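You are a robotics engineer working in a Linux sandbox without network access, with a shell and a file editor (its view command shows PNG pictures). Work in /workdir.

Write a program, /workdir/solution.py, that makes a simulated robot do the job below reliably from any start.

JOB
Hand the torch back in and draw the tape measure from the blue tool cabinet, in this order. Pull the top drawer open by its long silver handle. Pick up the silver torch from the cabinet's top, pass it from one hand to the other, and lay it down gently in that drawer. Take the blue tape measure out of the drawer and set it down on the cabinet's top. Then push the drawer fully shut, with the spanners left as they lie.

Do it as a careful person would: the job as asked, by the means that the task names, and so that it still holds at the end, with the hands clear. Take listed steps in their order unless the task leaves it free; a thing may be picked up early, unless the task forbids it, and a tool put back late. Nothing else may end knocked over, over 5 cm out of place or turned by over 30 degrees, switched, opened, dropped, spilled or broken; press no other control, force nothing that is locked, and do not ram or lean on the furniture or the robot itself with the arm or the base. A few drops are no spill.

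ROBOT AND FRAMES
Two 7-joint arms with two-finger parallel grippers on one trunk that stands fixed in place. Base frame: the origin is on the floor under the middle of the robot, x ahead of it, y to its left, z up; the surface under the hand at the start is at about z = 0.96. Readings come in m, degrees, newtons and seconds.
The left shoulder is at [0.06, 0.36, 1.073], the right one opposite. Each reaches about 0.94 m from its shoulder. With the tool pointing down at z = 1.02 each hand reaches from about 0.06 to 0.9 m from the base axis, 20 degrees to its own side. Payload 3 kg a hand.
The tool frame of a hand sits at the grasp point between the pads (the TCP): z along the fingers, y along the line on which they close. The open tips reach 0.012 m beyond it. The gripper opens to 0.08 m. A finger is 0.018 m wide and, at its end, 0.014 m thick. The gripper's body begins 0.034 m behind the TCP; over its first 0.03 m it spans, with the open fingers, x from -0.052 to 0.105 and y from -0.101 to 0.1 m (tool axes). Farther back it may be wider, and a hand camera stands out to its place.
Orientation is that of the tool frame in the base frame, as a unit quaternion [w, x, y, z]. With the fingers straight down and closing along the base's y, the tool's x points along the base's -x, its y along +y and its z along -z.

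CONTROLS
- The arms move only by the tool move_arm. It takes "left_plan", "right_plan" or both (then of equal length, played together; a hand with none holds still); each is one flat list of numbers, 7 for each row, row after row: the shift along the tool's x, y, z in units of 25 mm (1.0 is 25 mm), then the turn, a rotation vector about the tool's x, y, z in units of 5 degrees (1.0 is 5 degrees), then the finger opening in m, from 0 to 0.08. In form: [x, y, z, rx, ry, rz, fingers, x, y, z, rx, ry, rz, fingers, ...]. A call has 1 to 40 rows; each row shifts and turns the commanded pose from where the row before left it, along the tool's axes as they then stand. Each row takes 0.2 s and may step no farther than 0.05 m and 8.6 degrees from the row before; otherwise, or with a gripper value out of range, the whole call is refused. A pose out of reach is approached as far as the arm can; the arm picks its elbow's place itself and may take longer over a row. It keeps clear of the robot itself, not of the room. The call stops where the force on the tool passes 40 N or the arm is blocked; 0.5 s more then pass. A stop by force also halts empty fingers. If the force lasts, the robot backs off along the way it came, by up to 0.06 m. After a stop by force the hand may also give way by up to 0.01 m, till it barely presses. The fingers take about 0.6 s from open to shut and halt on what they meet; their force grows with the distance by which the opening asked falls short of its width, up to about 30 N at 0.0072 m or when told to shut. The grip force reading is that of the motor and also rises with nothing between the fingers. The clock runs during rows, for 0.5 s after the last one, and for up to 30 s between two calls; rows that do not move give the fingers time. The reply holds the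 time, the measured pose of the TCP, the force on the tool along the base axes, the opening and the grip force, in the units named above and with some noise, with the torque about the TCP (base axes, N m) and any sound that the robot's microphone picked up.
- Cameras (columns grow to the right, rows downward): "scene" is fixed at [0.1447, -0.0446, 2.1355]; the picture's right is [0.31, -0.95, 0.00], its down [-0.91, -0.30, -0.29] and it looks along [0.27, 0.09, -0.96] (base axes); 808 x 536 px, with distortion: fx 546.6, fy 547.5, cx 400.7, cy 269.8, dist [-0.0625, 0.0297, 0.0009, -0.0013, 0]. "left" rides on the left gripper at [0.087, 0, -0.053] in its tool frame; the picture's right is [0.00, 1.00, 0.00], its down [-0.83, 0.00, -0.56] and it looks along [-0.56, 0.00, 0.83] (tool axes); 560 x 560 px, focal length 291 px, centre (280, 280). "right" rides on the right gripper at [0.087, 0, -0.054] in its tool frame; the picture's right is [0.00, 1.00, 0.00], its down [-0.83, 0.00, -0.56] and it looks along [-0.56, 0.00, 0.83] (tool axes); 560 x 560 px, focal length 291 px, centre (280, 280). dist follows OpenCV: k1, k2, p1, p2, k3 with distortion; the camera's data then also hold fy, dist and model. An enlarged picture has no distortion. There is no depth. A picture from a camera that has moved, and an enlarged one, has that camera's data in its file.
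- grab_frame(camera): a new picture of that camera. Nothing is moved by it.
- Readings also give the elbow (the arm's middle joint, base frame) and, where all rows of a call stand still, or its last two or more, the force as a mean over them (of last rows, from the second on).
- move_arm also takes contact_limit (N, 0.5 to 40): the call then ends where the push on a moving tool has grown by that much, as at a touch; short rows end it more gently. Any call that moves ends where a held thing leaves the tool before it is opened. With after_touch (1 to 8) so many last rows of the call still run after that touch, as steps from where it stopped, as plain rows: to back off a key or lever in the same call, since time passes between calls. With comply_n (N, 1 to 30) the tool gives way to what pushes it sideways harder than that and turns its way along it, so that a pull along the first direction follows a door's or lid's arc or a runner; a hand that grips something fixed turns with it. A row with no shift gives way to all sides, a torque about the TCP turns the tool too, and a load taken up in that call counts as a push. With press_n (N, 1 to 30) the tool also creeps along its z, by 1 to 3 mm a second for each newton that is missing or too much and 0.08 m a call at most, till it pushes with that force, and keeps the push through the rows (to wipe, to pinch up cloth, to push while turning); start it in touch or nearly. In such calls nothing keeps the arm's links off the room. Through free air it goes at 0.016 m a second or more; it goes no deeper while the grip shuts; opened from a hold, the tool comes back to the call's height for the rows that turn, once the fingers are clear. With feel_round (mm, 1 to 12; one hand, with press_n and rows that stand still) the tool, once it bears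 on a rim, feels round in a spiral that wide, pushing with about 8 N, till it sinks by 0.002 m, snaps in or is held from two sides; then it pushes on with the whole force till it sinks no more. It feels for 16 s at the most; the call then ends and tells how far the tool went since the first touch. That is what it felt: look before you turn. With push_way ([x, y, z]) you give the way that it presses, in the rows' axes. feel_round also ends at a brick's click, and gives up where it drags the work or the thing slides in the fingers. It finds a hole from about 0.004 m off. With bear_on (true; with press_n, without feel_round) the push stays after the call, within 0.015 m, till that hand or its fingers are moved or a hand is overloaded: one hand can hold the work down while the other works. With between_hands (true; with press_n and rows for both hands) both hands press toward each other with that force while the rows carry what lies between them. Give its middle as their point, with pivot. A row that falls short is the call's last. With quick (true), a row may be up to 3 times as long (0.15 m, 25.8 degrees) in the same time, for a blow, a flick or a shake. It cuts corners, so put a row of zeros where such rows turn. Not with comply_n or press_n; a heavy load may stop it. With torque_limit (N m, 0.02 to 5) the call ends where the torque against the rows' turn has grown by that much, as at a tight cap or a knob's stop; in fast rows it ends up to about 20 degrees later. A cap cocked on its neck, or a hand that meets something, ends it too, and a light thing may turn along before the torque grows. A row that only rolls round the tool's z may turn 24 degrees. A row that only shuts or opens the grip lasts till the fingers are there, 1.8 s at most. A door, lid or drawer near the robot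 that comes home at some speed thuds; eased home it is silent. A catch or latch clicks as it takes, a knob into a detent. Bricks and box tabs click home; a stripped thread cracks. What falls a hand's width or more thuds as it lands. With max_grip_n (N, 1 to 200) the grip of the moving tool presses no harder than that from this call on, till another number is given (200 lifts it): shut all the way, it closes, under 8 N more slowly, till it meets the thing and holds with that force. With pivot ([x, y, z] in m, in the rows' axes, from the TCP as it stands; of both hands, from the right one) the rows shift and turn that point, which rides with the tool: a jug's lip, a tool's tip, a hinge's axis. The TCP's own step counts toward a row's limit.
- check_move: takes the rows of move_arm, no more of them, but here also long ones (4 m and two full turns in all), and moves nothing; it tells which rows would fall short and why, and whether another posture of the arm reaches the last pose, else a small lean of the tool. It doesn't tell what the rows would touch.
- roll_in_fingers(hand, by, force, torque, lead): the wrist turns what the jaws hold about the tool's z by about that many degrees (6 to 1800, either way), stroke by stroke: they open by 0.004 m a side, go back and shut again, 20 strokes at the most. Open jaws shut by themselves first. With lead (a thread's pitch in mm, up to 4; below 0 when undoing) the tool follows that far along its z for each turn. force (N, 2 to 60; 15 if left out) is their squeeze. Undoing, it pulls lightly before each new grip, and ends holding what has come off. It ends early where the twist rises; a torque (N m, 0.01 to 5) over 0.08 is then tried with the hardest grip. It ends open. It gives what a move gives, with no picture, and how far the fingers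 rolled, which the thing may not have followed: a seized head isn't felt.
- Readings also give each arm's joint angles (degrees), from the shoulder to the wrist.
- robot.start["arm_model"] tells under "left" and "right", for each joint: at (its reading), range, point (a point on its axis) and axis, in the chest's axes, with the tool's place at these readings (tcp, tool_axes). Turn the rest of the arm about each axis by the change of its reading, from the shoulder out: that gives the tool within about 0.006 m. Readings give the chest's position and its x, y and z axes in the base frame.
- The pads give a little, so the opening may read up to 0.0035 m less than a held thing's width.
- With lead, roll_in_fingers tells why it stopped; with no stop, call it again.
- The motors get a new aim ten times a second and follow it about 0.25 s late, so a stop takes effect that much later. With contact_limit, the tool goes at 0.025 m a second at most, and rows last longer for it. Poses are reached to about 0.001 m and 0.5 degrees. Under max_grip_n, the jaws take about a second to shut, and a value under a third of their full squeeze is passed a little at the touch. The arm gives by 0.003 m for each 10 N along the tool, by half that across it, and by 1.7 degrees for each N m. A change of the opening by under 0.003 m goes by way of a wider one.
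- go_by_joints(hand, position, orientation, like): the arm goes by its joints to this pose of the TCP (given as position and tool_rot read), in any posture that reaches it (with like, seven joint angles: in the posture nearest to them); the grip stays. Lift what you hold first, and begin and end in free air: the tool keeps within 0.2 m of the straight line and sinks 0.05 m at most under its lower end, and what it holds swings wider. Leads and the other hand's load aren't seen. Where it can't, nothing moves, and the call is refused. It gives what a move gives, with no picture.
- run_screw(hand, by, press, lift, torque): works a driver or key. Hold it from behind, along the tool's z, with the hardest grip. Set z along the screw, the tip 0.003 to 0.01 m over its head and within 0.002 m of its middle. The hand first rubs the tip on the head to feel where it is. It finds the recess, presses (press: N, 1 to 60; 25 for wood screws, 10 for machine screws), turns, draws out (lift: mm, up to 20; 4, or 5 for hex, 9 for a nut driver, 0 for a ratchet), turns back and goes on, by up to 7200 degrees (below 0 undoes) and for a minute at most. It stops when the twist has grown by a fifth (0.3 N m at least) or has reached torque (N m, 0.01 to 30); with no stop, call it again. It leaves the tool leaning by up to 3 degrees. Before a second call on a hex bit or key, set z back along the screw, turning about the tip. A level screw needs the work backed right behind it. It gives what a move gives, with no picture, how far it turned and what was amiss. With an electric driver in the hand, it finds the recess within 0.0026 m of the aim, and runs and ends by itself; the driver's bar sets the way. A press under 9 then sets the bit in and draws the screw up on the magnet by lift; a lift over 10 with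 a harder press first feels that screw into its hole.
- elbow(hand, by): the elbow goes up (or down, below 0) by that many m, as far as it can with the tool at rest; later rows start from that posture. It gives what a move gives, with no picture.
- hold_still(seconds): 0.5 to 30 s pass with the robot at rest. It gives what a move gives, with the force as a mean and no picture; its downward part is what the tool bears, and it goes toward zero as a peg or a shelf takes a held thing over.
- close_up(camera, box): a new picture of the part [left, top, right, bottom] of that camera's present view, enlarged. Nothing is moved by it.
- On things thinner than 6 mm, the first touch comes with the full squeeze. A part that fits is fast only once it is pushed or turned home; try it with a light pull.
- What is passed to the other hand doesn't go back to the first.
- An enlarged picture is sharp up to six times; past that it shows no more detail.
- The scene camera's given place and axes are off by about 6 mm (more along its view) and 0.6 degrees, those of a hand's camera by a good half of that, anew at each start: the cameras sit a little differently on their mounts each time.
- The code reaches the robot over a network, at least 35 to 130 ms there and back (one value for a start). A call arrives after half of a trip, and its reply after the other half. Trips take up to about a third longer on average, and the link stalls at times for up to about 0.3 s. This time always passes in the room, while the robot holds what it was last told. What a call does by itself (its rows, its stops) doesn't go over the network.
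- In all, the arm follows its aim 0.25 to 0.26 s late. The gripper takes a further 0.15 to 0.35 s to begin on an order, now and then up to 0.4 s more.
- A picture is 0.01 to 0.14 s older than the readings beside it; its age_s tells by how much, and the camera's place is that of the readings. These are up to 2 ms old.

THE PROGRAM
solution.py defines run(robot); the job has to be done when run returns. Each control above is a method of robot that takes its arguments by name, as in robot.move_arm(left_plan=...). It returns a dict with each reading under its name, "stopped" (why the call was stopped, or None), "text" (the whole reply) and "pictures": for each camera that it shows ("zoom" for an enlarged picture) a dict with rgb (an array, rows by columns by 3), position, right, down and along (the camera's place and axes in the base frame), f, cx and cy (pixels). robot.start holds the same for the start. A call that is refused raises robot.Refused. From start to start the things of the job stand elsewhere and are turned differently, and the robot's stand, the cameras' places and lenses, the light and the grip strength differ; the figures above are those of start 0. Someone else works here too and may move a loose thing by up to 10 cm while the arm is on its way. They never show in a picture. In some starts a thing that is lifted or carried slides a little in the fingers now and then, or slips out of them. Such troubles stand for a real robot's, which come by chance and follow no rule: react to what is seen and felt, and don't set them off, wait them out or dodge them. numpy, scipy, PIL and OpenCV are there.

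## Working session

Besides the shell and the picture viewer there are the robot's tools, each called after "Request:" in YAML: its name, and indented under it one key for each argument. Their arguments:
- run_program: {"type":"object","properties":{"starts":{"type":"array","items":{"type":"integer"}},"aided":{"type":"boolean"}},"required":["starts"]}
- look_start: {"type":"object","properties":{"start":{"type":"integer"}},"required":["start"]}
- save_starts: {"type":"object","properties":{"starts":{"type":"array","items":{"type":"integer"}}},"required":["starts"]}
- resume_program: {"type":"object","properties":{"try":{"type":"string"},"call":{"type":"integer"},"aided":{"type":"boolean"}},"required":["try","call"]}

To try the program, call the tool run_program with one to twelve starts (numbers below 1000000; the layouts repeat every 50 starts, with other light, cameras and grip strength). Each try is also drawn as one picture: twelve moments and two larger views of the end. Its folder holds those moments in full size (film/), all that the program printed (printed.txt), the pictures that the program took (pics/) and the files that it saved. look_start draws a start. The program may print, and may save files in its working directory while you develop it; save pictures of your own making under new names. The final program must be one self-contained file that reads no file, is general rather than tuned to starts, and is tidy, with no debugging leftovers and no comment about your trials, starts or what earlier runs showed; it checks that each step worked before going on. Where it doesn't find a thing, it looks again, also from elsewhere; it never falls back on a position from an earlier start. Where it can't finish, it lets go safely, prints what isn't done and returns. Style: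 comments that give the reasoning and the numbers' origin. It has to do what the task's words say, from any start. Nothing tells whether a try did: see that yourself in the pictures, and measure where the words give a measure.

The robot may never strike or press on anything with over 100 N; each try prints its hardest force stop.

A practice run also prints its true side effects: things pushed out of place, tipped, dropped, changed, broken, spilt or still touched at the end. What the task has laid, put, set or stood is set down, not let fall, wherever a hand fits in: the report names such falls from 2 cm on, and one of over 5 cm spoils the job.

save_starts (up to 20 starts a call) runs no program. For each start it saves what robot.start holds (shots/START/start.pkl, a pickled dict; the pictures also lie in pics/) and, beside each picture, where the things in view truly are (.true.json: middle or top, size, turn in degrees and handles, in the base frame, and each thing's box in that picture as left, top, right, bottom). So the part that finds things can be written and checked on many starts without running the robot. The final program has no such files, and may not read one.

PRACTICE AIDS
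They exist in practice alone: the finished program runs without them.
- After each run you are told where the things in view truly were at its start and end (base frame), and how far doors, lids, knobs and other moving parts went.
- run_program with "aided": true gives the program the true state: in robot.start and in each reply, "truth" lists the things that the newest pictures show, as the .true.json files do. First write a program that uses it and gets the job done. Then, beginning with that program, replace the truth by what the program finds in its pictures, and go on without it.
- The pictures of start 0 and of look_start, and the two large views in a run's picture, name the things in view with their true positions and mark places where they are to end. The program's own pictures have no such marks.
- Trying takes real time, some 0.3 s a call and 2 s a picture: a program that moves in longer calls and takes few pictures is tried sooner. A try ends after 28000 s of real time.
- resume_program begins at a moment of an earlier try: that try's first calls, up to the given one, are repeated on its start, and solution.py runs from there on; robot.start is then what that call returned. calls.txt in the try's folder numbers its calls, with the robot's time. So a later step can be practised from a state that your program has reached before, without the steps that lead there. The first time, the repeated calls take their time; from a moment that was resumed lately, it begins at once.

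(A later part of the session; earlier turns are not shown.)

Request:
run_program:
  starts: [200,208,212,213,215,216,217,219,227,230,235,249]
  aided: true

```text
start 200: the program ran to its end; ended at 349 s after 166 calls; force stops 0; side effects: none; picture: runs/039_start200/film.png
truly, at the start (base frame, m): top tool cabinet drawer middle [0.571, 0.01, 0.872], slid to 0.0 (shut 0.0, open 0.375); torch middle [0.739, 0.178, 0.982], turned -106.0 degrees; tool cabinet top top [0.67, 0.01, 0.96], turned -90.0 degrees; oil can middle [0.57, -0.23, 1.053], turned -80.0 degrees; measuring jug middle [0.8, -0.23, 1.032], turned -60.0 degrees
truly, at the end (base frame, m): top tool cabinet drawer middle [0.571, 0.01, 0.872], slid to 0.0 (shut 0.0, open 0.375); torch middle [0.612, 0.106, 0.872], turned 18.0 degrees; tape measure middle [0.624, 0.01, 0.993], turned 62.0 degrees; tool cabinet top top [0.67, 0.01, 0.96], turned -90.0 degrees; polisher switch middle [0.465, -0.67, 0.933], turned to 0.0 degrees (shut 0.0, open 90.0)
truly, parts that move: top tool cabinet drawer slides from 0 (shut) to 375 (open) mm: 0 at the start, 0 to 289.4 on the way, 0 at the end; second tool cabinet drawer slides from 0 (shut) to 375 (open) mm: 0 at the start, 0 to 0 on the way, 0 at the end; third tool cabinet drawer slides from 0 (shut) to 375 (open) mm: 0 at the start, 0 to 0 on the way, 0 at the end; fourth tool cabinet drawer slides from 0 (shut) to 375 (open) mm: 0 at the start, 0 to 0 on the way, 0 at the end; vice screw bar turns from 0 (shut) to 200 (open) degrees: 0 at the start, 0 to 0 on the way, 0 at the end; vice jaw slides from 0 (shut) to 80 (open) mm: 0 at the start, 0 to 0 on the way, 0 at the end; polisher switch turns from 0 (shut) to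 90 (open) degrees: 0 at the start, 0 to 0 on the way, 0 at the end

start 208: the program ran to its end; ended at 326 s after 156 calls; force stops 0; side effects: none; picture: runs/039_start208/film.png
truly, at the start (base frame, m): top tool cabinet drawer middle [0.571, 0.06, 0.872], slid to -0.0 (shut 0.0, open 0.375); torch middle [0.764, 0.035, 0.982], turned -119.0 degrees; tool cabinet top top [0.67, 0.06, 0.96], turned -90.0 degrees; oil can middle [0.57, -0.178, 1.053], turned -80.0 degrees; measuring jug middle [0.8, -0.18, 1.032], turned -60.0 degrees
truly, at the end (base frame, m): top tool cabinet drawer middle [0.571, 0.06, 0.872], slid to -0.0 (shut 0.0, open 0.375); torch middle [0.606, 0.141, 0.871], turned 13.0 degrees; tape measure middle [0.621, 0.058, 0.993], turned 55.0 degrees; tool cabinet top top [0.67, 0.06, 0.96], turned -90.0 degrees; polisher switch middle [0.465, -0.62, 0.933], turned to 0.0 degrees (shut 0.0, open 90.0)
truly, parts that move: top tool cabinet drawer slides from 0 (shut) to 375 (open) mm: -0 at the start, -0 to 282 on the way, -0 at the end; polisher switch turns from 0 (shut) to 90 (open) degrees: 0 at the start, 0 to 0 on the way, 0 at the end

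start 212: the program ran to its end; ended at 325 s after 158 calls; force stops 0; side effects: none; picture: runs/039_start212/film.png
truly, at the start (base frame, m): top tool cabinet drawer middle [0.671, 0.06, 0.872], slid to 0.0 (shut 0.0, open 0.375); torch middle [0.737, 0.165, 0.982], turned 156.0 degrees; tool cabinet top top [0.77, 0.06, 0.96], turned -90.0 degrees; oil can middle [0.72, -0.13, 1.053], turned -80.0 degrees; measuring jug middle [0.9, -0.18, 1.032], turned -60.0 degrees
truly, at the end (base frame, m): top tool cabinet drawer middle [0.671, 0.06, 0.872], slid to 0.0 (shut 0.0, open 0.375); torch middle [0.763, 0.15, 0.872], turned 5.0 degrees; tape measure middle [0.721, 0.056, 0.993], turned 59.0 degrees; tool cabinet top top [0.77, 0.06, 0.96], turned -90.0 degrees; polisher switch middle [0.565, -0.62, 0.933], turned to 0.0 degrees (shut 0.0, open 90.0)
truly, parts that move: top tool cabinet drawer slides from 0 (shut) to 375 (open) mm: 0 at the start, 0 to 352.8 on the way, 0 at the end; polisher switch turns from 0 (shut) to 90 (open) degrees: 0 at the start, 0 to 0 on the way, 0 at the end

start 213: the program ran to its end; ended at 575 s after 275 calls; force stops 0; side effects: none; picture: runs/039_start213/film.png
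truly, at the start (base frame, m): top tool cabinet drawer middle [0.671, 0.01, 0.872], slid to 0.0 (shut 0.0, open 0.375); torch middle [0.691, 0.266, 0.982], turned -37.0 degrees; tool cabinet top top [0.77, 0.01, 0.96], turned -90.0 degrees; oil can middle [0.601, -0.18, 1.053], turned -80.0 degrees; measuring jug middle [0.9, -0.23, 1.032], turned -60.0 degrees
truly, at the end (base frame, m): top tool cabinet drawer middle [0.303, 0.01, 0.872], slid to 0.3677 (shut 0.0, open 0.375); torch middle [0.303, 0.093, 0.868], turned -5.0 degrees; top tool cabinet drawer inside top [0.393, 0.01, 0.852], turned -90.0 degrees; tape measure middle [0.629, -0.126, 0.994], turned 70.0 degrees; tool cabinet top top [0.77, 0.01, 0.96], turned -90.0 degrees; polisher switch middle [0.565, -0.67, 0.933], turned to 0.0 degrees (shut 0.0, open 90.0)
truly, parts that move: top tool cabinet drawer slides from 0 (shut) to 375 (open) mm: 0 at the start, 0 to 367.7 on the way, 367.7 at the end; polisher switch turns from 0 (shut) to 90 (open) degrees: 0 at the start, 0 to 0 on the way, 0 at the end; vice screw bar turns from 0 (shut) to 200 (open) degrees: 0 at the start, 0 to 0 on the way, 0 at the end; vice jaw slides from 0 (shut) to 80 (open) mm: 0 at the start, 0 to 0 on the way, 0 at the end

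start 215: the program ran to its end; ended at 258 s after 130 calls; force stops 0; side effects: none; picture: runs/039_start215/film.png
truly, at the start (base frame, m): top tool cabinet drawer middle [0.621, -0.04, 0.872], slid to 0.0 (shut 0.0, open 0.375); torch middle [0.873, 0.17, 0.982], turned 115.0 degrees; tool cabinet top top [0.72, -0.04, 0.96], turned -90.0 degrees; oil can middle [0.67, -0.23, 1.053], turned -80.0 degrees; measuring jug middle [0.85, -0.28, 1.032], turned -60.0 degrees
truly, at the end (base frame, m): top tool cabinet drawer middle [0.621, -0.04, 0.872], slid to -0.0 (shut 0.0, open 0.375); torch middle [0.626, 0.056, 0.873], turned 176.0 degrees; tape measure middle [0.676, -0.037, 0.993], turned 65.0 degrees; tool cabinet top top [0.72, -0.04, 0.96], turned -90.0 degrees; polisher switch middle [0.515, -0.72, 0.933], turned to 0.0 degrees (shut 0.0, open 90.0)
truly, parts that move: top tool cabinet drawer slides from 0 (shut) to 375 (open) mm: 0 at the start, 0 to 310.3 on the way, -0 at the end; vice screw bar turns from 0 (shut) to 200 (open) degrees: 0 at the start, 0 to 0 on the way, 0 at the end; vice jaw slides from 0 (shut) to 80 (open) mm: 0 at the start, 0 to 0 on the way, 0 at the end; polisher switch turns from 0 (shut) to 90 (open) degrees: 0 at the start, 0 to 0 on the way, 0 at the end

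start 216: the program ran to its end; ended at 590 s after 310 calls; force stops 0; side effects: none; picture: runs/039_start216/film.png
truly, at the start (base frame, m): top tool cabinet drawer middle [0.621, 0.06, 0.872], slid to 0.0 (shut 0.0, open 0.375); torch middle [0.664, 0.2, 0.982], turned -144.0 degrees; tool cabinet top top [0.72, 0.06, 0.96], turned -90.0 degrees; oil can middle [0.62, -0.076, 1.053], turned -80.0 degrees; measuring jug middle [0.85, -0.18, 1.032], turned -60.0 degrees
truly, at the end (base frame, m): top tool cabinet drawer middle [0.621, 0.06, 0.872], slid to 0.0 (shut 0.0, open 0.375); torch middle [0.631, 0.137, 0.872], turned -174.0 degrees; tape measure middle [0.668, 0.116, 0.976], turned -124.0 degrees; tool cabinet top top [0.72, 0.06, 0.96], turned -90.0 degrees; polisher switch middle [0.515, -0.62, 0.933], turned to 0.0 degrees (shut 0.0, open 90.0)
truly, parts that move: top tool cabinet drawer slides from 0 (shut) to 375 (open) mm: 0 at the start, 0 to 331.9 on the way, 0 at the end; polisher switch turns from 0 (shut) to 90 (open) degrees: 0 at the start, 0 to 0 on the way, 0 at the end; vice screw bar turns from 0 (shut) to 200 (open) degrees: 0 at the start, 0 to 0 on the way, 0 at the end; second tool cabinet drawer slides from 0 (shut) to 375 (open) mm: 0 at the start, 0 to 0 on the way, 0 at the end; third tool cabinet drawer slides from 0 (shut) to 375 (open) mm: 0 at the start, 0 to 0 on the way, 0 at the end; fourth tool cabinet drawer slides from 0 (shut) to 375 (open) mm: 0 at the start, 0 to 0 on the way, 0 at the end

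start 217: the program ran to its end; ended at 249 s after 128 calls; force stops 0; side effects: none; picture: runs/039_start217/film.png
truly, at the start (base frame, m): top tool cabinet drawer middle [0.571, -0.04, 0.872], slid to 0.0 (shut 0.0, open 0.375); torch middle [0.586, 0.09, 0.982], turned 35.0 degrees; tool cabinet top top [0.67, -0.04, 0.96], turned -90.0 degrees; oil can middle [0.57, -0.278, 1.053], turned -80.0 degrees; measuring jug middle [0.8, -0.28, 1.032], turned -60.0 degrees
truly, at the end (base frame, m): top tool cabinet drawer middle [0.571, -0.04, 0.872], slid to -0.0 (shut 0.0, open 0.375); torch middle [0.62, -0.126, 0.872], turned -16.0 degrees; tape measure middle [0.617, -0.031, 0.993], turned -88.0 degrees; tool cabinet top top [0.67, -0.04, 0.96], turned -90.0 degrees; polisher switch middle [0.465, -0.72, 0.933], turned to 0.0 degrees (shut 0.0, open 90.0)
truly, parts that move: top tool cabinet drawer slides from 0 (shut) to 375 (open) mm: 0 at the start, 0 to 260.3 on the way, -0 at the end; vice screw bar turns from 0 (shut) to 200 (open) degrees: 0 at the start, 0 to 0 on the way, 0 at the end; vice jaw slides from 0 (shut) to 80 (open) mm: 0 at the start, 0 to 0 on the way, 0 at the end; polisher switch turns from 0 (shut) to 90 (open) degrees: 0 at the start, 0 to 0 on the way, 0 at the end

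start 219: the program ran to its end; ended at 301 s after 137 calls; force stops 0; side effects: none; picture: runs/039_start219/film.png
truly, at the start (base frame, m): top tool cabinet drawer middle [0.721, 0.11, 0.872], slid to 0.0 (shut 0.0, open 0.375); torch middle [0.889, 0.233, 0.982], turned -164.0 degrees; tool cabinet top top [0.82, 0.11, 0.96], turned -90.0 degrees; oil can middle [0.769, -0.08, 1.053], turned -80.0 degrees
truly, at the end (base frame, m): top tool cabinet drawer middle [0.721, 0.11, 0.872], slid to -0.0 (shut 0.0, open 0.375); torch middle [0.724, 0.2, 0.872], turned -178.0 degrees; tape measure middle [0.774, 0.107, 0.993], turned -93.0 degrees; tool cabinet top top [0.82, 0.11, 0.96], turned -90.0 degrees; polisher switch middle [0.615, -0.57, 0.933], turned to 0.0 degrees (shut 0.0, open 90.0)
truly, parts that move: top tool cabinet drawer slides from 0 (shut) to 375 (open) mm: 0 at the start, 0 to 368.7 on the way, -0 at the end; polisher switch turns from 0 (shut) to 90 (open) degrees: 0 at the start, 0 to 0 on the way, 0 at the end; second tool cabinet drawer slides from 0 (shut) to 375 (open) mm: 0 at the start, 0 to 0 on the way, 0 at the end; third tool cabinet drawer slides from 0 (shut) to 375 (open) mm: 0 at the start, 0 to 0 on the way, 0 at the end; fourth tool cabinet drawer slides from 0 (shut) to 375 (open) mm: 0 at the start, 0 to 0 on the way, 0 at the end

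start 227: the program ran to its end; ended at 340 s after 166 calls; force stops 0; side effects: none; picture: runs/039_start227/film.png
truly, at the start (base frame, m): top tool cabinet drawer middle [0.571, 0.01, 0.872], slid to 0.0 (shut 0.0, open 0.375); torch middle [0.568, 0.257, 0.982], turned 101.0 degrees; tool cabinet top top [0.67, 0.01, 0.96], turned -90.0 degrees; oil can middle [0.631, -0.18, 1.053], turned -80.0 degrees; measuring jug middle [0.8, -0.23, 1.032], turned -60.0 degrees
truly, at the end (base frame, m): top tool cabinet drawer middle [0.571, 0.01, 0.872], slid to -0.0 (shut 0.0, open 0.375); torch middle [0.618, -0.074, 0.872], turned -11.0 degrees; tape measure middle [0.628, 0.008, 0.993], turned 0.0 degrees; tool cabinet top top [0.67, 0.01, 0.96], turned -90.0 degrees; polisher switch middle [0.465, -0.67, 0.933], turned to 0.0 degrees (shut 0.0, open 90.0)
truly, parts that move: top tool cabinet drawer slides from 0 (shut) to 375 (open) mm: 0 at the start, 0 to 286.9 on the way, -0 at the end; second tool cabinet drawer slides from 0 (shut) to 375 (open) mm: 0 at the start, 0 to 0 on the way, 0 at the end; third tool cabinet drawer slides from 0 (shut) to 375 (open) mm: 0 at the start, 0 to 0 on the way, 0 at the end; fourth tool cabinet drawer slides from 0 (shut) to 375 (open) mm: 0 at the start, 0 to 0 on the way, 0 at the end; vice screw bar turns from 0 (shut) to 200 (open) degrees: 0 at the start, 0 to 0 on the way, 0 at the end; vice jaw slides from 0 (shut) to 80 (open) mm: 0 at the start, 0 to 0 on the way, 0 at the end; polisher switch turns from 0 (shut) to 90 (open) degrees: 0 at the start, 0 to 0 on the way, 0 at the end

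start 230: the program ran to its end; ended at 71 s after 69 calls; force stops 0; side effects: none; picture: runs/039_start230/film.png
truly, at the start (base frame, m): top tool cabinet drawer middle [0.517, -0.22, 0.872], slid to 0.0 (shut 0.0, open 0.375); torch middle [0.824, -0.123, 0.982], turned -23.0 degrees; tool cabinet top top [0.587, -0.29, 0.96], turned -135.0 degrees; oil can middle [0.429, -0.401, 1.053], turned -125.0 degrees; measuring jug middle [0.509, -0.552, 1.032], turned -105.0 degrees
truly, at the end (base frame, m): top tool cabinet drawer middle [0.256, 0.041, 0.872], slid to 0.3686 (shut 0.0, open 0.375); torch middle [0.824, -0.123, 0.982], turned -23.0 degrees; top tool cabinet drawer inside top [0.32, -0.023, 0.852], turned -135.0 degrees; tape measure middle [0.347, -0.195, 0.886], turned -88.0 degrees; tool cabinet top top [0.587, -0.29, 0.96], turned -135.0 degrees
truly, parts that move: top tool cabinet drawer slides from 0 (shut) to 375 (open) mm: 0 at the start, 0 to 368.6 on the way, 368.6 at the end; second tool cabinet drawer slides from 0 (shut) to 375 (open) mm: 0 at the start, 0 to 0 on the way, 0 at the end; third tool cabinet drawer slides from 0 (shut) to 375 (open) mm: 0 at the start, 0 to 0 on the way, 0 at the end; fourth tool cabinet drawer slides from 0 (shut) to 375 (open) mm: 0 at the start, 0 to 0 on the way, 0 at the end

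start 235: the program ran to its end; ended at 323 s after 149 calls; force stops 0; side effects: none; picture: runs/039_start235/film.png
truly, at the start (base frame, m): top tool cabinet drawer middle [0.621, 0.01, 0.872], slid to 0.0 (shut 0.0, open 0.375); torch middle [0.776, 0.088, 0.982], turned -31.0 degrees; tool cabinet top top [0.72, 0.01, 0.96], turned -90.0 degrees; oil can middle [0.551, -0.18, 1.053], turned -80.0 degrees; measuring jug middle [0.85, -0.23, 1.032], turned -60.0 degrees
truly, at the end (base frame, m): top tool cabinet drawer middle [0.621, 0.01, 0.872], slid to 0.0 (shut 0.0, open 0.375); torch middle [0.697, -0.082, 0.872], turned 177.0 degrees; tape measure middle [0.68, 0.009, 0.993], turned -17.0 degrees; tool cabinet top top [0.72, 0.01, 0.96], turned -90.0 degrees; polisher switch middle [0.515, -0.67, 0.933], turned to 0.0 degrees (shut 0.0, open 90.0)
truly, parts that move: top tool cabinet drawer slides from 0 (shut) to 375 (open) mm: 0 at the start, 0 to 326.1 on the way, 0 at the end; vice screw bar turns from 0 (shut) to 200 (open) degrees: 0 at the start, 0 to 0 on the way, 0 at the end; polisher switch turns from 0 (shut) to 90 (open) degrees: 0 at the start, 0 to 0 on the way, 0 at the end

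start 249: the program ran to its end; ended at 257 s after 123 calls; force stops 0; side effects: none; picture: runs/039_start249/film.png
truly, at the start (base frame, m): top tool cabinet drawer middle [0.671, 0.01, 0.872], slid to 0.0 (shut 0.0, open 0.375); torch middle [0.868, 0.133, 0.982], turned 72.0 degrees; tool cabinet top top [0.77, 0.01, 0.96], turned -90.0 degrees; oil can middle [0.727, -0.18, 1.053], turned -80.0 degrees; measuring jug middle [0.9, -0.23, 1.032], turned -60.0 degrees
truly, at the end (base frame, m): top tool cabinet drawer middle [0.671, 0.01, 0.872], slid to -0.0 (shut 0.0, open 0.375); torch middle [0.685, 0.105, 0.87], turned -177.0 degrees; tape measure middle [0.716, 0.013, 0.993], turned -127.0 degrees; tool cabinet top top [0.77, 0.01, 0.96], turned -90.0 degrees; polisher switch middle [0.565, -0.67, 0.933], turned to 0.0 degrees (shut 0.0, open 90.0)
truly, parts that move: top tool cabinet drawer slides from 0 (shut) to 375 (open) mm: 0 at the start, 0 to 368 on the way, -0 at the end; vice screw bar turns from 0 (shut) to 200 (open) degrees: 0 at the start, 0 to 0 on the way, 0 at the end; vice jaw slides from 0 (shut) to 80 (open) mm: 0 at the start, 0 to 0 on the way, 0 at the end; polisher switch turns from 0 (shut) to 90 (open) degrees: 0 at the start, 0 to 0 on the way, 0 at the end
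```

```bash
cd /workdir && dev/sm 39
```

```text
== 039_start200
   open 0.278 depth 0.066 lat -0.082 yaw 78 err [0. 0.]
== 039_start208
   open 0.254 depth 0.028 lat -0.243 yaw 61 err [-1. 1.]
== 039_start212
   open 0.353 depth -0.286 lat -0.242 yaw 66 err [2. -1.]
   #95 t192 L n7 [-0.286 -0.231 0.903] [-11. 13. -127.] w0.0718 F [0.8, -0.4, -0.1] T6 STOP7: touch
   #96 >> look_for ['tape', 'right'] wall 168
== 039_start213
   open 0.368 depth -0.058 lat -0.076 yaw -130 err [-0. 3.]
   #104 inhand [8.7 0.1 4.7] yaw 0.3 tilt 1 M [-0.04, 0.
   #108 SLIP L [0.164 0.008 1.077]
   #169 >> look_for ['tape', 'right'] wall 339
   PRINT Stopped: the tape could not be gripped. Not done: set the tape measure on the top; shut the drawer.
== 039_start215
   open 0.310 depth -0.154 lat -0.241 yaw 48 err [3. 1.]
== 039_start216
   open 0.307 depth -0.033 lat -0.261 yaw -139 err [-0. -1.]
   #107 SLIP R [-0.09 -0.233 1.06]
   #135 >> look_for ['tape', 'right'] wall 224
   #162 t312 R n10 [-0.363 -0.185 0.916] [-0. -90. 90.] w0.0240 F [0.9, -2.2, 0.5] T10 STOP10: touch
   #197 SLIP R [0.046 0.017 1.137]
   #227 t428 R n7 [-0.059 -0.074 0.898] [5. -15. 18.] w0.0796 F [-0.5, 0.0, 1.4] T6 STOP5: touch
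   #228 >> look_for ['tape', 'right'] wall 337
   #279 t526 R n15 [-0.035 -0.164 0.916] [0. -90. 90.] w0.0240 F [-3.8, -3.8, 1.3] T20 STOP15: touch
   RES PRINT Stopped: the drawer stopped 0.002 m out. Not done: shut the drawer.
== 039_start217
   open 0.260 depth -0.195 lat 0.043 yaw -112 err [1. 2.]
== 039_start219
   open 0.369 depth 0.010 lat -0.093 yaw -93 err [-1. 0.]
   #113 t242 L n8 [0.175 -0.001 1.005] [-5. -52. 175.] w0.0695 F [-0.4, 0.4, 0.3] T5 STOP3: touch
== 039_start227
   open 0.279 depth 0.092 lat 0.103 yaw -7 err [-0. 3.]
== 039_start230
   #32 REFUSED go_by_joints it found no way there; nothing moved
   PRINT Stopped: the right hand could not be moved aside. Not done: open the drawer; pass the torch on and lay it in the drawer; set the tape measure on the top; shut t
   PRINT The hands could not be taken clear: the right hand could not be moved aside.
== 039_start235
   open 0.326 depth 0.043 lat 0.111 yaw -22 err [-1. 2.]
== 039_start249
   open 0.368 depth -0.147 lat -0.246 yaw -151 err [1. -2.]
```

```bash
cd /workdir && dev/lg 230 '>> open_drawer' 175 | awk '!/check/ || c++<6' | tail -n +8 | head -34; echo; dev/lg 213 '#106 ' 150 | grep -E 'SLIP|left the|find_tape|grasp|now|w0.0[0-6].*n3|n3.*w0.0[0-6]|PRINT' | cut -c1-130 | head -40
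```

```text
#17 t31 R go_by [-0.062 -0.183 1.261] [0. -90. 90.] w0.0798 F [0.3, -0.3, 0.3] q [44 -54 34 156 -58 103 16] 
 #18 check r row 21: the arm would meet the robot's body; short by 0.027 m and 0.0 degrees; another posture of the arm reaches the last pose)
#19 t32 R go_by [-0.062 -0.142 1.26] [-0. -90. 90.] w0.0798 F [-0.6, 0.6, 0.6] q [38 -46 36 151 -60 101 19] 
#21 t34 R n6 [-0.062 -0.144 1.065] [-0. -90. 90.] w0.0603 F [0.2, 0.0, -0.1] q [31 -24 51 160 -52 97 51] 
#22 t37 R n11 [-0.062 -0.143 0.916] [-0. -90. 90.] w0.0603 F [0.1, 0.7, -0.2] q [27 22 49 152 -63 111 87] 
#23 t38 R n1 [-0.032 -0.143 0.916] [-0. -90. 90.] w0.0603 F [-0.1, 1.0, -0.1] q [24 20 48 155 -67 108 86] T8 
#24 t40 R n3 [-0.032 -0.143 0.916] [0. -90. 90.] w0.0240 F [-0.1, 0.9, -0.2] q [24 20 48 155 -67 108 86] 
#25 t42 R n6 [-0.05 -0.143 0.916] [-0. -90. 90.] w0.0240 F [3.9, -1.2, 0.4] q [26 21 48 154 -64 110 86] 
#26 t50 R n40 [-0.363 -0.145 0.916] [-0. -90. 90.] w0.0240 F [-2.1, -5.1, 0.2] q [66 51 46 104 -44 137 94] 
#27 t51 R n1 [-0.371 -0.145 0.916] [-0. -90. 90.] w0.0240 F [-3.0, -6.2, 0.3] q [68 52 45 103 -44 138 94] 
#28 t54 R n10 [-0.401 -0.145 0.916] [-0. -90. 90.] w0.0240 F [-2.6, -7.2, -0.8] q [71 56 45 96 -45 141 94] T10 
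#29 t56 R n3 [-0.401 -0.145 0.916] [-0. -90. 90.] w0.0598 F [0.3, 0.5, 0.0] q [71 56 45 96 -45 141 94] 
#30 t57 R n4 [-0.432 -0.143 0.916] [0. -90. 90.] w0.0598 F [0.9, 0.5, 0.6] q [76 58 44 88 -46 144 91] 
#31 t59 R n7 [-0.431 -0.143 1.017] [0. -90. 90.] w0.0598 F [-0.5, -0.2, 0.8] q [73 48 48 90 -44 150 87] 
#32 t61 R n8 [-0.432 -0.143 1.262] [0. -90. 90.] w0.0598 F [0.6, -0.6, -0.3] q [73 34 58 78 -64 171 55] 
 REFUSED go_by_joints it found no way there; nothing moved
 #33 check r row 2: the arm would meet the robot's body; short by 0.038 m and 5.0 degrees; another posture of the arm reaches the last pose)
 #34 check r row 1: the arm would meet the robot's body; short by 0.009 m and 1.0 degrees; another posture of the arm reaches the last pose)
 #35 check r row 1: the arm would meet the robot's body; short by 0.011 m and 2.0 degrees; another posture of the arm reaches the last pose)
 #36 check r row 17: joint 3 at its end (1 is at the shoulder); short by 0.008 m and 3.0 degrees; another posture of the arm reaches the last pose)
RES PRINT Stopped: the right hand could not be moved aside. Not done: open the drawer; pass the torch on and lay it in the drawer; set the tape measure on the top; shut the dr
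RES PRINT The hands could not be taken clear: the right hand could not be moved aside.
RES END
RES cab [-0.52 0.32 0.34] elbow-wall 0.51 wall 123
```

```bash
cd /workdir && dev/lg 213 '#108 ' 150 | grep -E 'left the|find_tape|grasp|now|n3 .*w0.0[0-6]|PRINT|STOP' | cut -c1-110 | head -36; echo;  dev/lg 216 '#274 ' 170 | head -34 | grep -v check | cut -c1-150 | sed -n '3,9p;14,30p'
```

```text
#108 t203 L n5 [0.164 0.008 1.077] [2. -44. -177.] w0.0000 F [0.7, 0.2, 1.1] q [0 22 33 103 -67 36 -100] STOP5
RES PRINT the tape slipped out of the left hand; looking for it
 find_tape [0.091 -0.132 0.993 69.579] q0.05 true [0.09 -0.138 0.994 69.975 101.] 4.4s
 find_tape [-0.276 -0.305 0.87 -101.595] q0.09 true [0.09 -0.138 0.994 69.975 101.] 4.8s
 find_tape [-0.374 -0.23 0.885 57.522] q0.06 true [0.09 -0.138 0.994 69.975 101.] 4.3s
 find_tape [-0.37 -0.298 0.87 28.681] q0.08 true [0.09 -0.138 0.994 69.975 101.] 10.2s
 find_tape [-0.375 -0.21 0.87 35.456] q0.05 true [0.09 -0.138 0.994 69.975 101.] 7.2s
 find_tape [-0.374 0.203 0.885 162.061] q0.04 true [0.09 -0.138 0.994 69.975 101.] 10.7s
 find_tape [0.091 -0.132 0.993 67.263] q0.39 true [0.09 -0.138 0.994 69.975 101.] 4.3s
 find_tape [-0.283 -0.301 0.87 132.816] q0.12 true [0.09 -0.138 0.994 69.975 101.] 2.2s
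 find_tape [-0.371 0.096 0.87 82.058] q0.02 true [0.09 -0.138 0.994 69.975 101.] 4.1s
 find_tape [-0.371 -0.249 0.87 43.09] q0.04 true [0.09 -0.138 0.994 69.975 101.] 5.7s
 find_tape [-0.374 -0.239 0.87 -76.732] q0.05 true [0.09 -0.138 0.994 69.975 101.] 7.2s
 find_tape [-0.374 -0.278 0.885 10.544] q0.07 true [0.09 -0.138 0.994 69.975 101.] 9.6s
<< grasp left cost 0.98 [0.097 -0.12 1.003 -33.289 13.779 -113.518] open 0.072 w 0.036 firm True
 find_tape [0.075 -0.132 0.978 -10.858] q0.45 true [0.09 -0.138 0.994 69.975 101.] 4.0s
<< now [0.075 -0.132 0.978 -10.858] true [0.09 -0.138 0.994 69.975 101.]
<< grasp left cost 2.69 [0.077 -0.121 0.983 -31.515 6.089 -100.687] open 0.080 w 0.072 firm True
 find_tape [0.082 -0.136 0.978 -96.163] q0.25 true [0.09 -0.138 0.994 69.975 101.] 3.8s
<< now None true [0.09 -0.138 0.994 69.975 101.]
 find_tape [0.091 -0.132 0.993 66.354] q0.13 true [0.09 -0.138 0.994 69.975 101.] 5.5s
 find_tape [-0.312 -0.288 0.87 -40.777] q0.07 true [0.09 -0.138 0.994 69.975 101.] 2.4s
 find_tape [-0.375 -0.169 0.87 36.59] q0.06 true [0.09 -0.138 0.994 69.975 101.] 4.3s
 find_tape [-0.369 0.22 0.87 -24.314] q0.05 true [0.09 -0.138 0.994 69.975 101.] 6.4s
 find_tape [-0.372 -0.285 0.87 -80.655] q0.10 true [0.09 -0.138 0.994 69.975 101.] 7.8s
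 find_tape [-0.371 0.087 0.87 64.01] q0.03 true [0.09 -0.138 0.994 69.975 101.] 9.4s
 find_tape [0.091 -0.132 0.993 68.264] q0.38 true [0.09 -0.138 0.994 69.975 101.] 4.1s
 find_tape [-0.281 -0.303 0.87 136.832] q0.12 true [0.09 -0.138 0.994 69.975 101.] 2.3s
 find_tape [-0.375 -0.205 0.87 -67.255] q0.05 true [0.09 -0.138 0.994 69.975 101.] 5.0s
 find_tape [-0.37 -0.289 0.87 29.602] q0.07 true [0.09 -0.138 0.994 69.975 101.] 6.4s
 find_tape [-0.369 -0.288 0.87 21.651] q0.08 true [0.09 -0.138 0.994 69.975 101.] 7.9s
 find_tape [-0.369 0.191 0.87 -21.996] q0.05 true [0.09 -0.138 0.994 69.975 101.] 9.3s
<< grasp left cost 0.99 [0.096 -0.12 1.003 -33.8 13.282 -112.603] open 0.072 w 0.036 firm True
 find_tape [0.074 -0.128 0.978 -15.756] q0.40 true [0.09 -0.138 0.994 69.975 101.] 3.6s
<< now [0.074 -0.128 0.978 -15.756] true [0.09 -0.138 0.994 69.975 101.]
<< grasp left cost 2.52 [0.076 -0.122 0.981 -30.859 8.815 -105.504] open 0.080 w 0.072 firm True

#276 t512 R n1 [-0.364 -0.164 0.916] [-0. -90. 90.] w0.0600 F [-0.6, 0.0, -0.8] q [60 20 56 159 -67 109 89] T8 
#277 t514 R n3 [-0.364 -0.164 0.916] [0. -90. 90.] w0.0239 F [0.4, -0.3, 7.1] q [61 21 56 159 -67 110 89] 
#278 t522 R n39 [-0.056 -0.164 0.916] [0. -90. 90.] w0.0240 F [-2.4, -4.7, -2.6] q [29 13 25 159 -127 89 79] 
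#279 t526 R n15 [-0.035 -0.164 0.916] [0. -90. 90.] w0.0240 F [-3.8, -3.8, 1.3] q [28 14 23 157 -130 87 78] T20 STOP15: touch
#280 t528 R n3 [-0.035 -0.164 0.916] [0. -90. 90.] w0.0602 F [0.3, 0.2, -0.4] q [28 14 23 157 -130 87 78] 
#281 t529 R n3 [-0.063 -0.163 0.917] [0. -90. 90.] w0.0602 F [0.6, 0.4, -1.0] q [30 12 26 159 -125 89 79] 
#282 t531 R n7 [-0.063 -0.165 1.015] [0. -90. 90.] w0.0602 F [0.8, -0.7, -0.5] q [29 -12 25 163 -121 70 69] 
#288 t544 R n11 [-0.063 -0.143 0.916] [-0. -90. 90.] w0.0602 F [-0.8, -0.7, 0.2] q [35 14 22 156 -123 88 78] 
#289 t546 R n1 [-0.034 -0.143 0.917] [-0. -90. 90.] w0.0602 F [-0.7, 1.0, -0.2] q [33 15 20 154 -128 86 77] T8 
#290 t547 R n3 [-0.034 -0.143 0.916] [-0. -90. 90.] w0.0240 F [-1.2, 0.1, 0.2] q [33 15 20 154 -128 87 77] 
#291 t548 R n3 [-0.057 -0.143 0.916] [-0. -90. 90.] w0.0239 F [1.2, -1.0, -0.4] q [35 14 22 156 -124 88 78] 
#292 t552 R n15 [-0.034 -0.143 0.916] [0. -90. 90.] w0.0239 F [-10.6, -1.5, 0.2] q [33 15 20 154 -128 87 77] T20 ['heard: click']
#293 t554 R n3 [-0.034 -0.143 0.916] [0. -90. 90.] w0.0602 F [0.6, 0.7, -0.1] q [33 15 20 154 -128 87 77] 
#294 t555 R n3 [-0.059 -0.143 0.917] [0. -90. 90.] w0.0602 F [0.6, 0.3, -0.3] q [35 14 22 156 -124 88 78] 
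#295 t557 R n7 [-0.059 -0.143 1.017] [-0. -90. 90.] w0.0602 F [-0.2, -0.2, 0.2] q [34 -9 22 160 -120 72 68] 
#296 t559 R n8 [-0.057 -0.141 1.261] [0. -90. 90.] w0.0602 F [0.4, 0.1, -0.3] q [33 -38 13 149 -105 45 31] 
#297 t562 R go_by [-0.092 -0.593 1.3] [0. -0. -7.] w0.0602 F [0.3, 0.7, -0.2] q [-23 -29 -3 114 -1 95 -18] 
#298 t566 R go_by [-0.064 -0.143 1.261] [-0. -90. 90.] w0.0602 F [1.1, 0.7, 0.6] q [36 -39 11 150 -104 47 30] 
#300 t567 R n6 [-0.064 -0.145 1.065] [-0. -90. 90.] w0.0602 F [-0.2, 0.3, 0.6] q [35 -19 20 160 -117 65 61] 
#301 t570 R n11 [-0.064 -0.142 0.916] [-0. -90. 90.] w0.0602 F [0.1, 0.3, 0.0] q [35 14 22 156 -123 88 78] 
#302 t572 R n1 [-0.035 -0.142 0.916] [-0. -90. 90.] w0.0602 F [-0.9, 0.3, -0.5] q [33 15 20 154 -127 86 77] T8 
#303 t574 R n3 [-0.035 -0.142 0.916] [-0. -90. 90.] w0.0238 F [-0.2, -0.9, -0.1] q [33 15 20 154 -127 87 77] 
#304 t575 R n3 [-0.057 -0.142 0.916] [0. -90. 90.] w0.0238 F [1.8, 2.0, 0.6] q [35 14 22 156 -124 88 78] 
#305 t579 R n15 [-0.035 -0.142 0.916] [0. -90. 90.] w0.0238 F [-18.3, 0.3, 3.0] q [33 15 20 154 -128 87 77] T20 ['heard: click']
```

```bash
cd /workdir && for s in 30 80; do dev/lg $s '>> open_drawer' 150 | grep -v check | sed -n '/T10/,/state/p' | head -8 | cut -c1-125; echo; done; dev/lg 230 '>> open_drawer' 150 | grep -v check | sed -n '2,6p' | cut -c1-125
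```

```text
#28 t52 R n10 [-0.396 -0.144 0.916] [-1. -90. 90.] w0.0241 F [-1.1, -6.0, 0.4] q [71 55 45 97 -45 140 93] T10 
#29 t54 R n3 [-0.396 -0.144 0.916] [-1. -90. 90.] w0.0596 F [0.3, 0.5, 0.0] q [71 55 45 97 -45 140 93] 
#30 t56 R n3 [-0.427 -0.143 0.917] [-0. -90. 90.] w0.0596 F [-0.1, 0.3, -0.5] q [76 58 44 89 -45 143 91] 
#31 t58 R n7 [-0.428 -0.143 1.017] [-0. -90. 90.] w0.0596 F [0.1, 0.0, -0.8] q [73 48 48 91 -44 149 86] 
#32 t60 R n8 [-0.427 -0.143 1.263] [-0. -90. 90.] w0.0596 F [-0.7, 0.1, -0.3] q [70 35 61 79 -63 172 57] 
#33 t64 R go_by [0.284 -0.482 1.3] [0. 0. 11.] w0.0596 F [0.0, -0.6, 0.0] q [-37 -30 -12 114 -6 96 -14] 
 state hand_in_torch call 33

#28 t52 R n10 [-0.401 -0.145 0.916] [-1. -90. 90.] w0.0240 F [-3.3, -6.6, -0.4] q [72 55 45 96 -44 141 93] T10 
#29 t54 R n3 [-0.401 -0.145 0.916] [-1. -90. 90.] w0.0598 F [1.1, 0.9, -0.6] q [72 55 45 96 -44 140 93] 
#30 t55 R n4 [-0.431 -0.143 0.917] [0. -90. 90.] w0.0598 F [-0.5, 0.1, -1.5] q [76 58 44 89 -45 143 92] 
#31 t57 R n7 [-0.431 -0.142 1.018] [0. -90. 90.] w0.0598 F [-0.2, 0.3, 0.0] q [74 48 48 91 -44 150 86] 
#32 t59 R n8 [-0.431 -0.142 1.261] [0. -90. 90.] w0.0598 F [0.3, 0.8, 0.0] q [71 36 62 78 -64 173 58] 
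#33 t63 R go_by [0.283 -0.484 1.3] [0. 0. 10.] w0.0598 F [0.3, 0.0, 0.5] q [-37 -30 -12 114 -6 96 -14] 
 state hand_in_torch call 33

#10 t22 L n12 [-0.292 0.325 1.309] [-2. -5. 27.] w0.0799 F [0.5, -0.8, 0.0] q [12 -28 -5 112 2 93 -11] 
#11 t24 L n6 [-0.42 0.416 1.3] [0. -0. 41.] w0.0799 F [-0.5, -0.2, -1.2] q [3 -30 -13 114 -7 96 -13] 
#13 t27 R n12 [0.267 -0.456 1.303] [1. -0. 11.] w0.0798 F [0.3, 0.3, 0.0] q [-12 -37 -24 115 -14 99 0] 
#14 t28 R n2 [0.284 -0.483 1.3] [-0. 0. 11.] w0.0798 F [0.1, -0.5, 0.0] q [-13 -35 -28 113 -16 98 -4] 
#15 t30 R go_by [-0.062 -0.163 1.261] [0. -90. 90.] w0.0798 F [0.7, 0.6, 0.7] q [45 -49 33 153 -60 104 18] 
```

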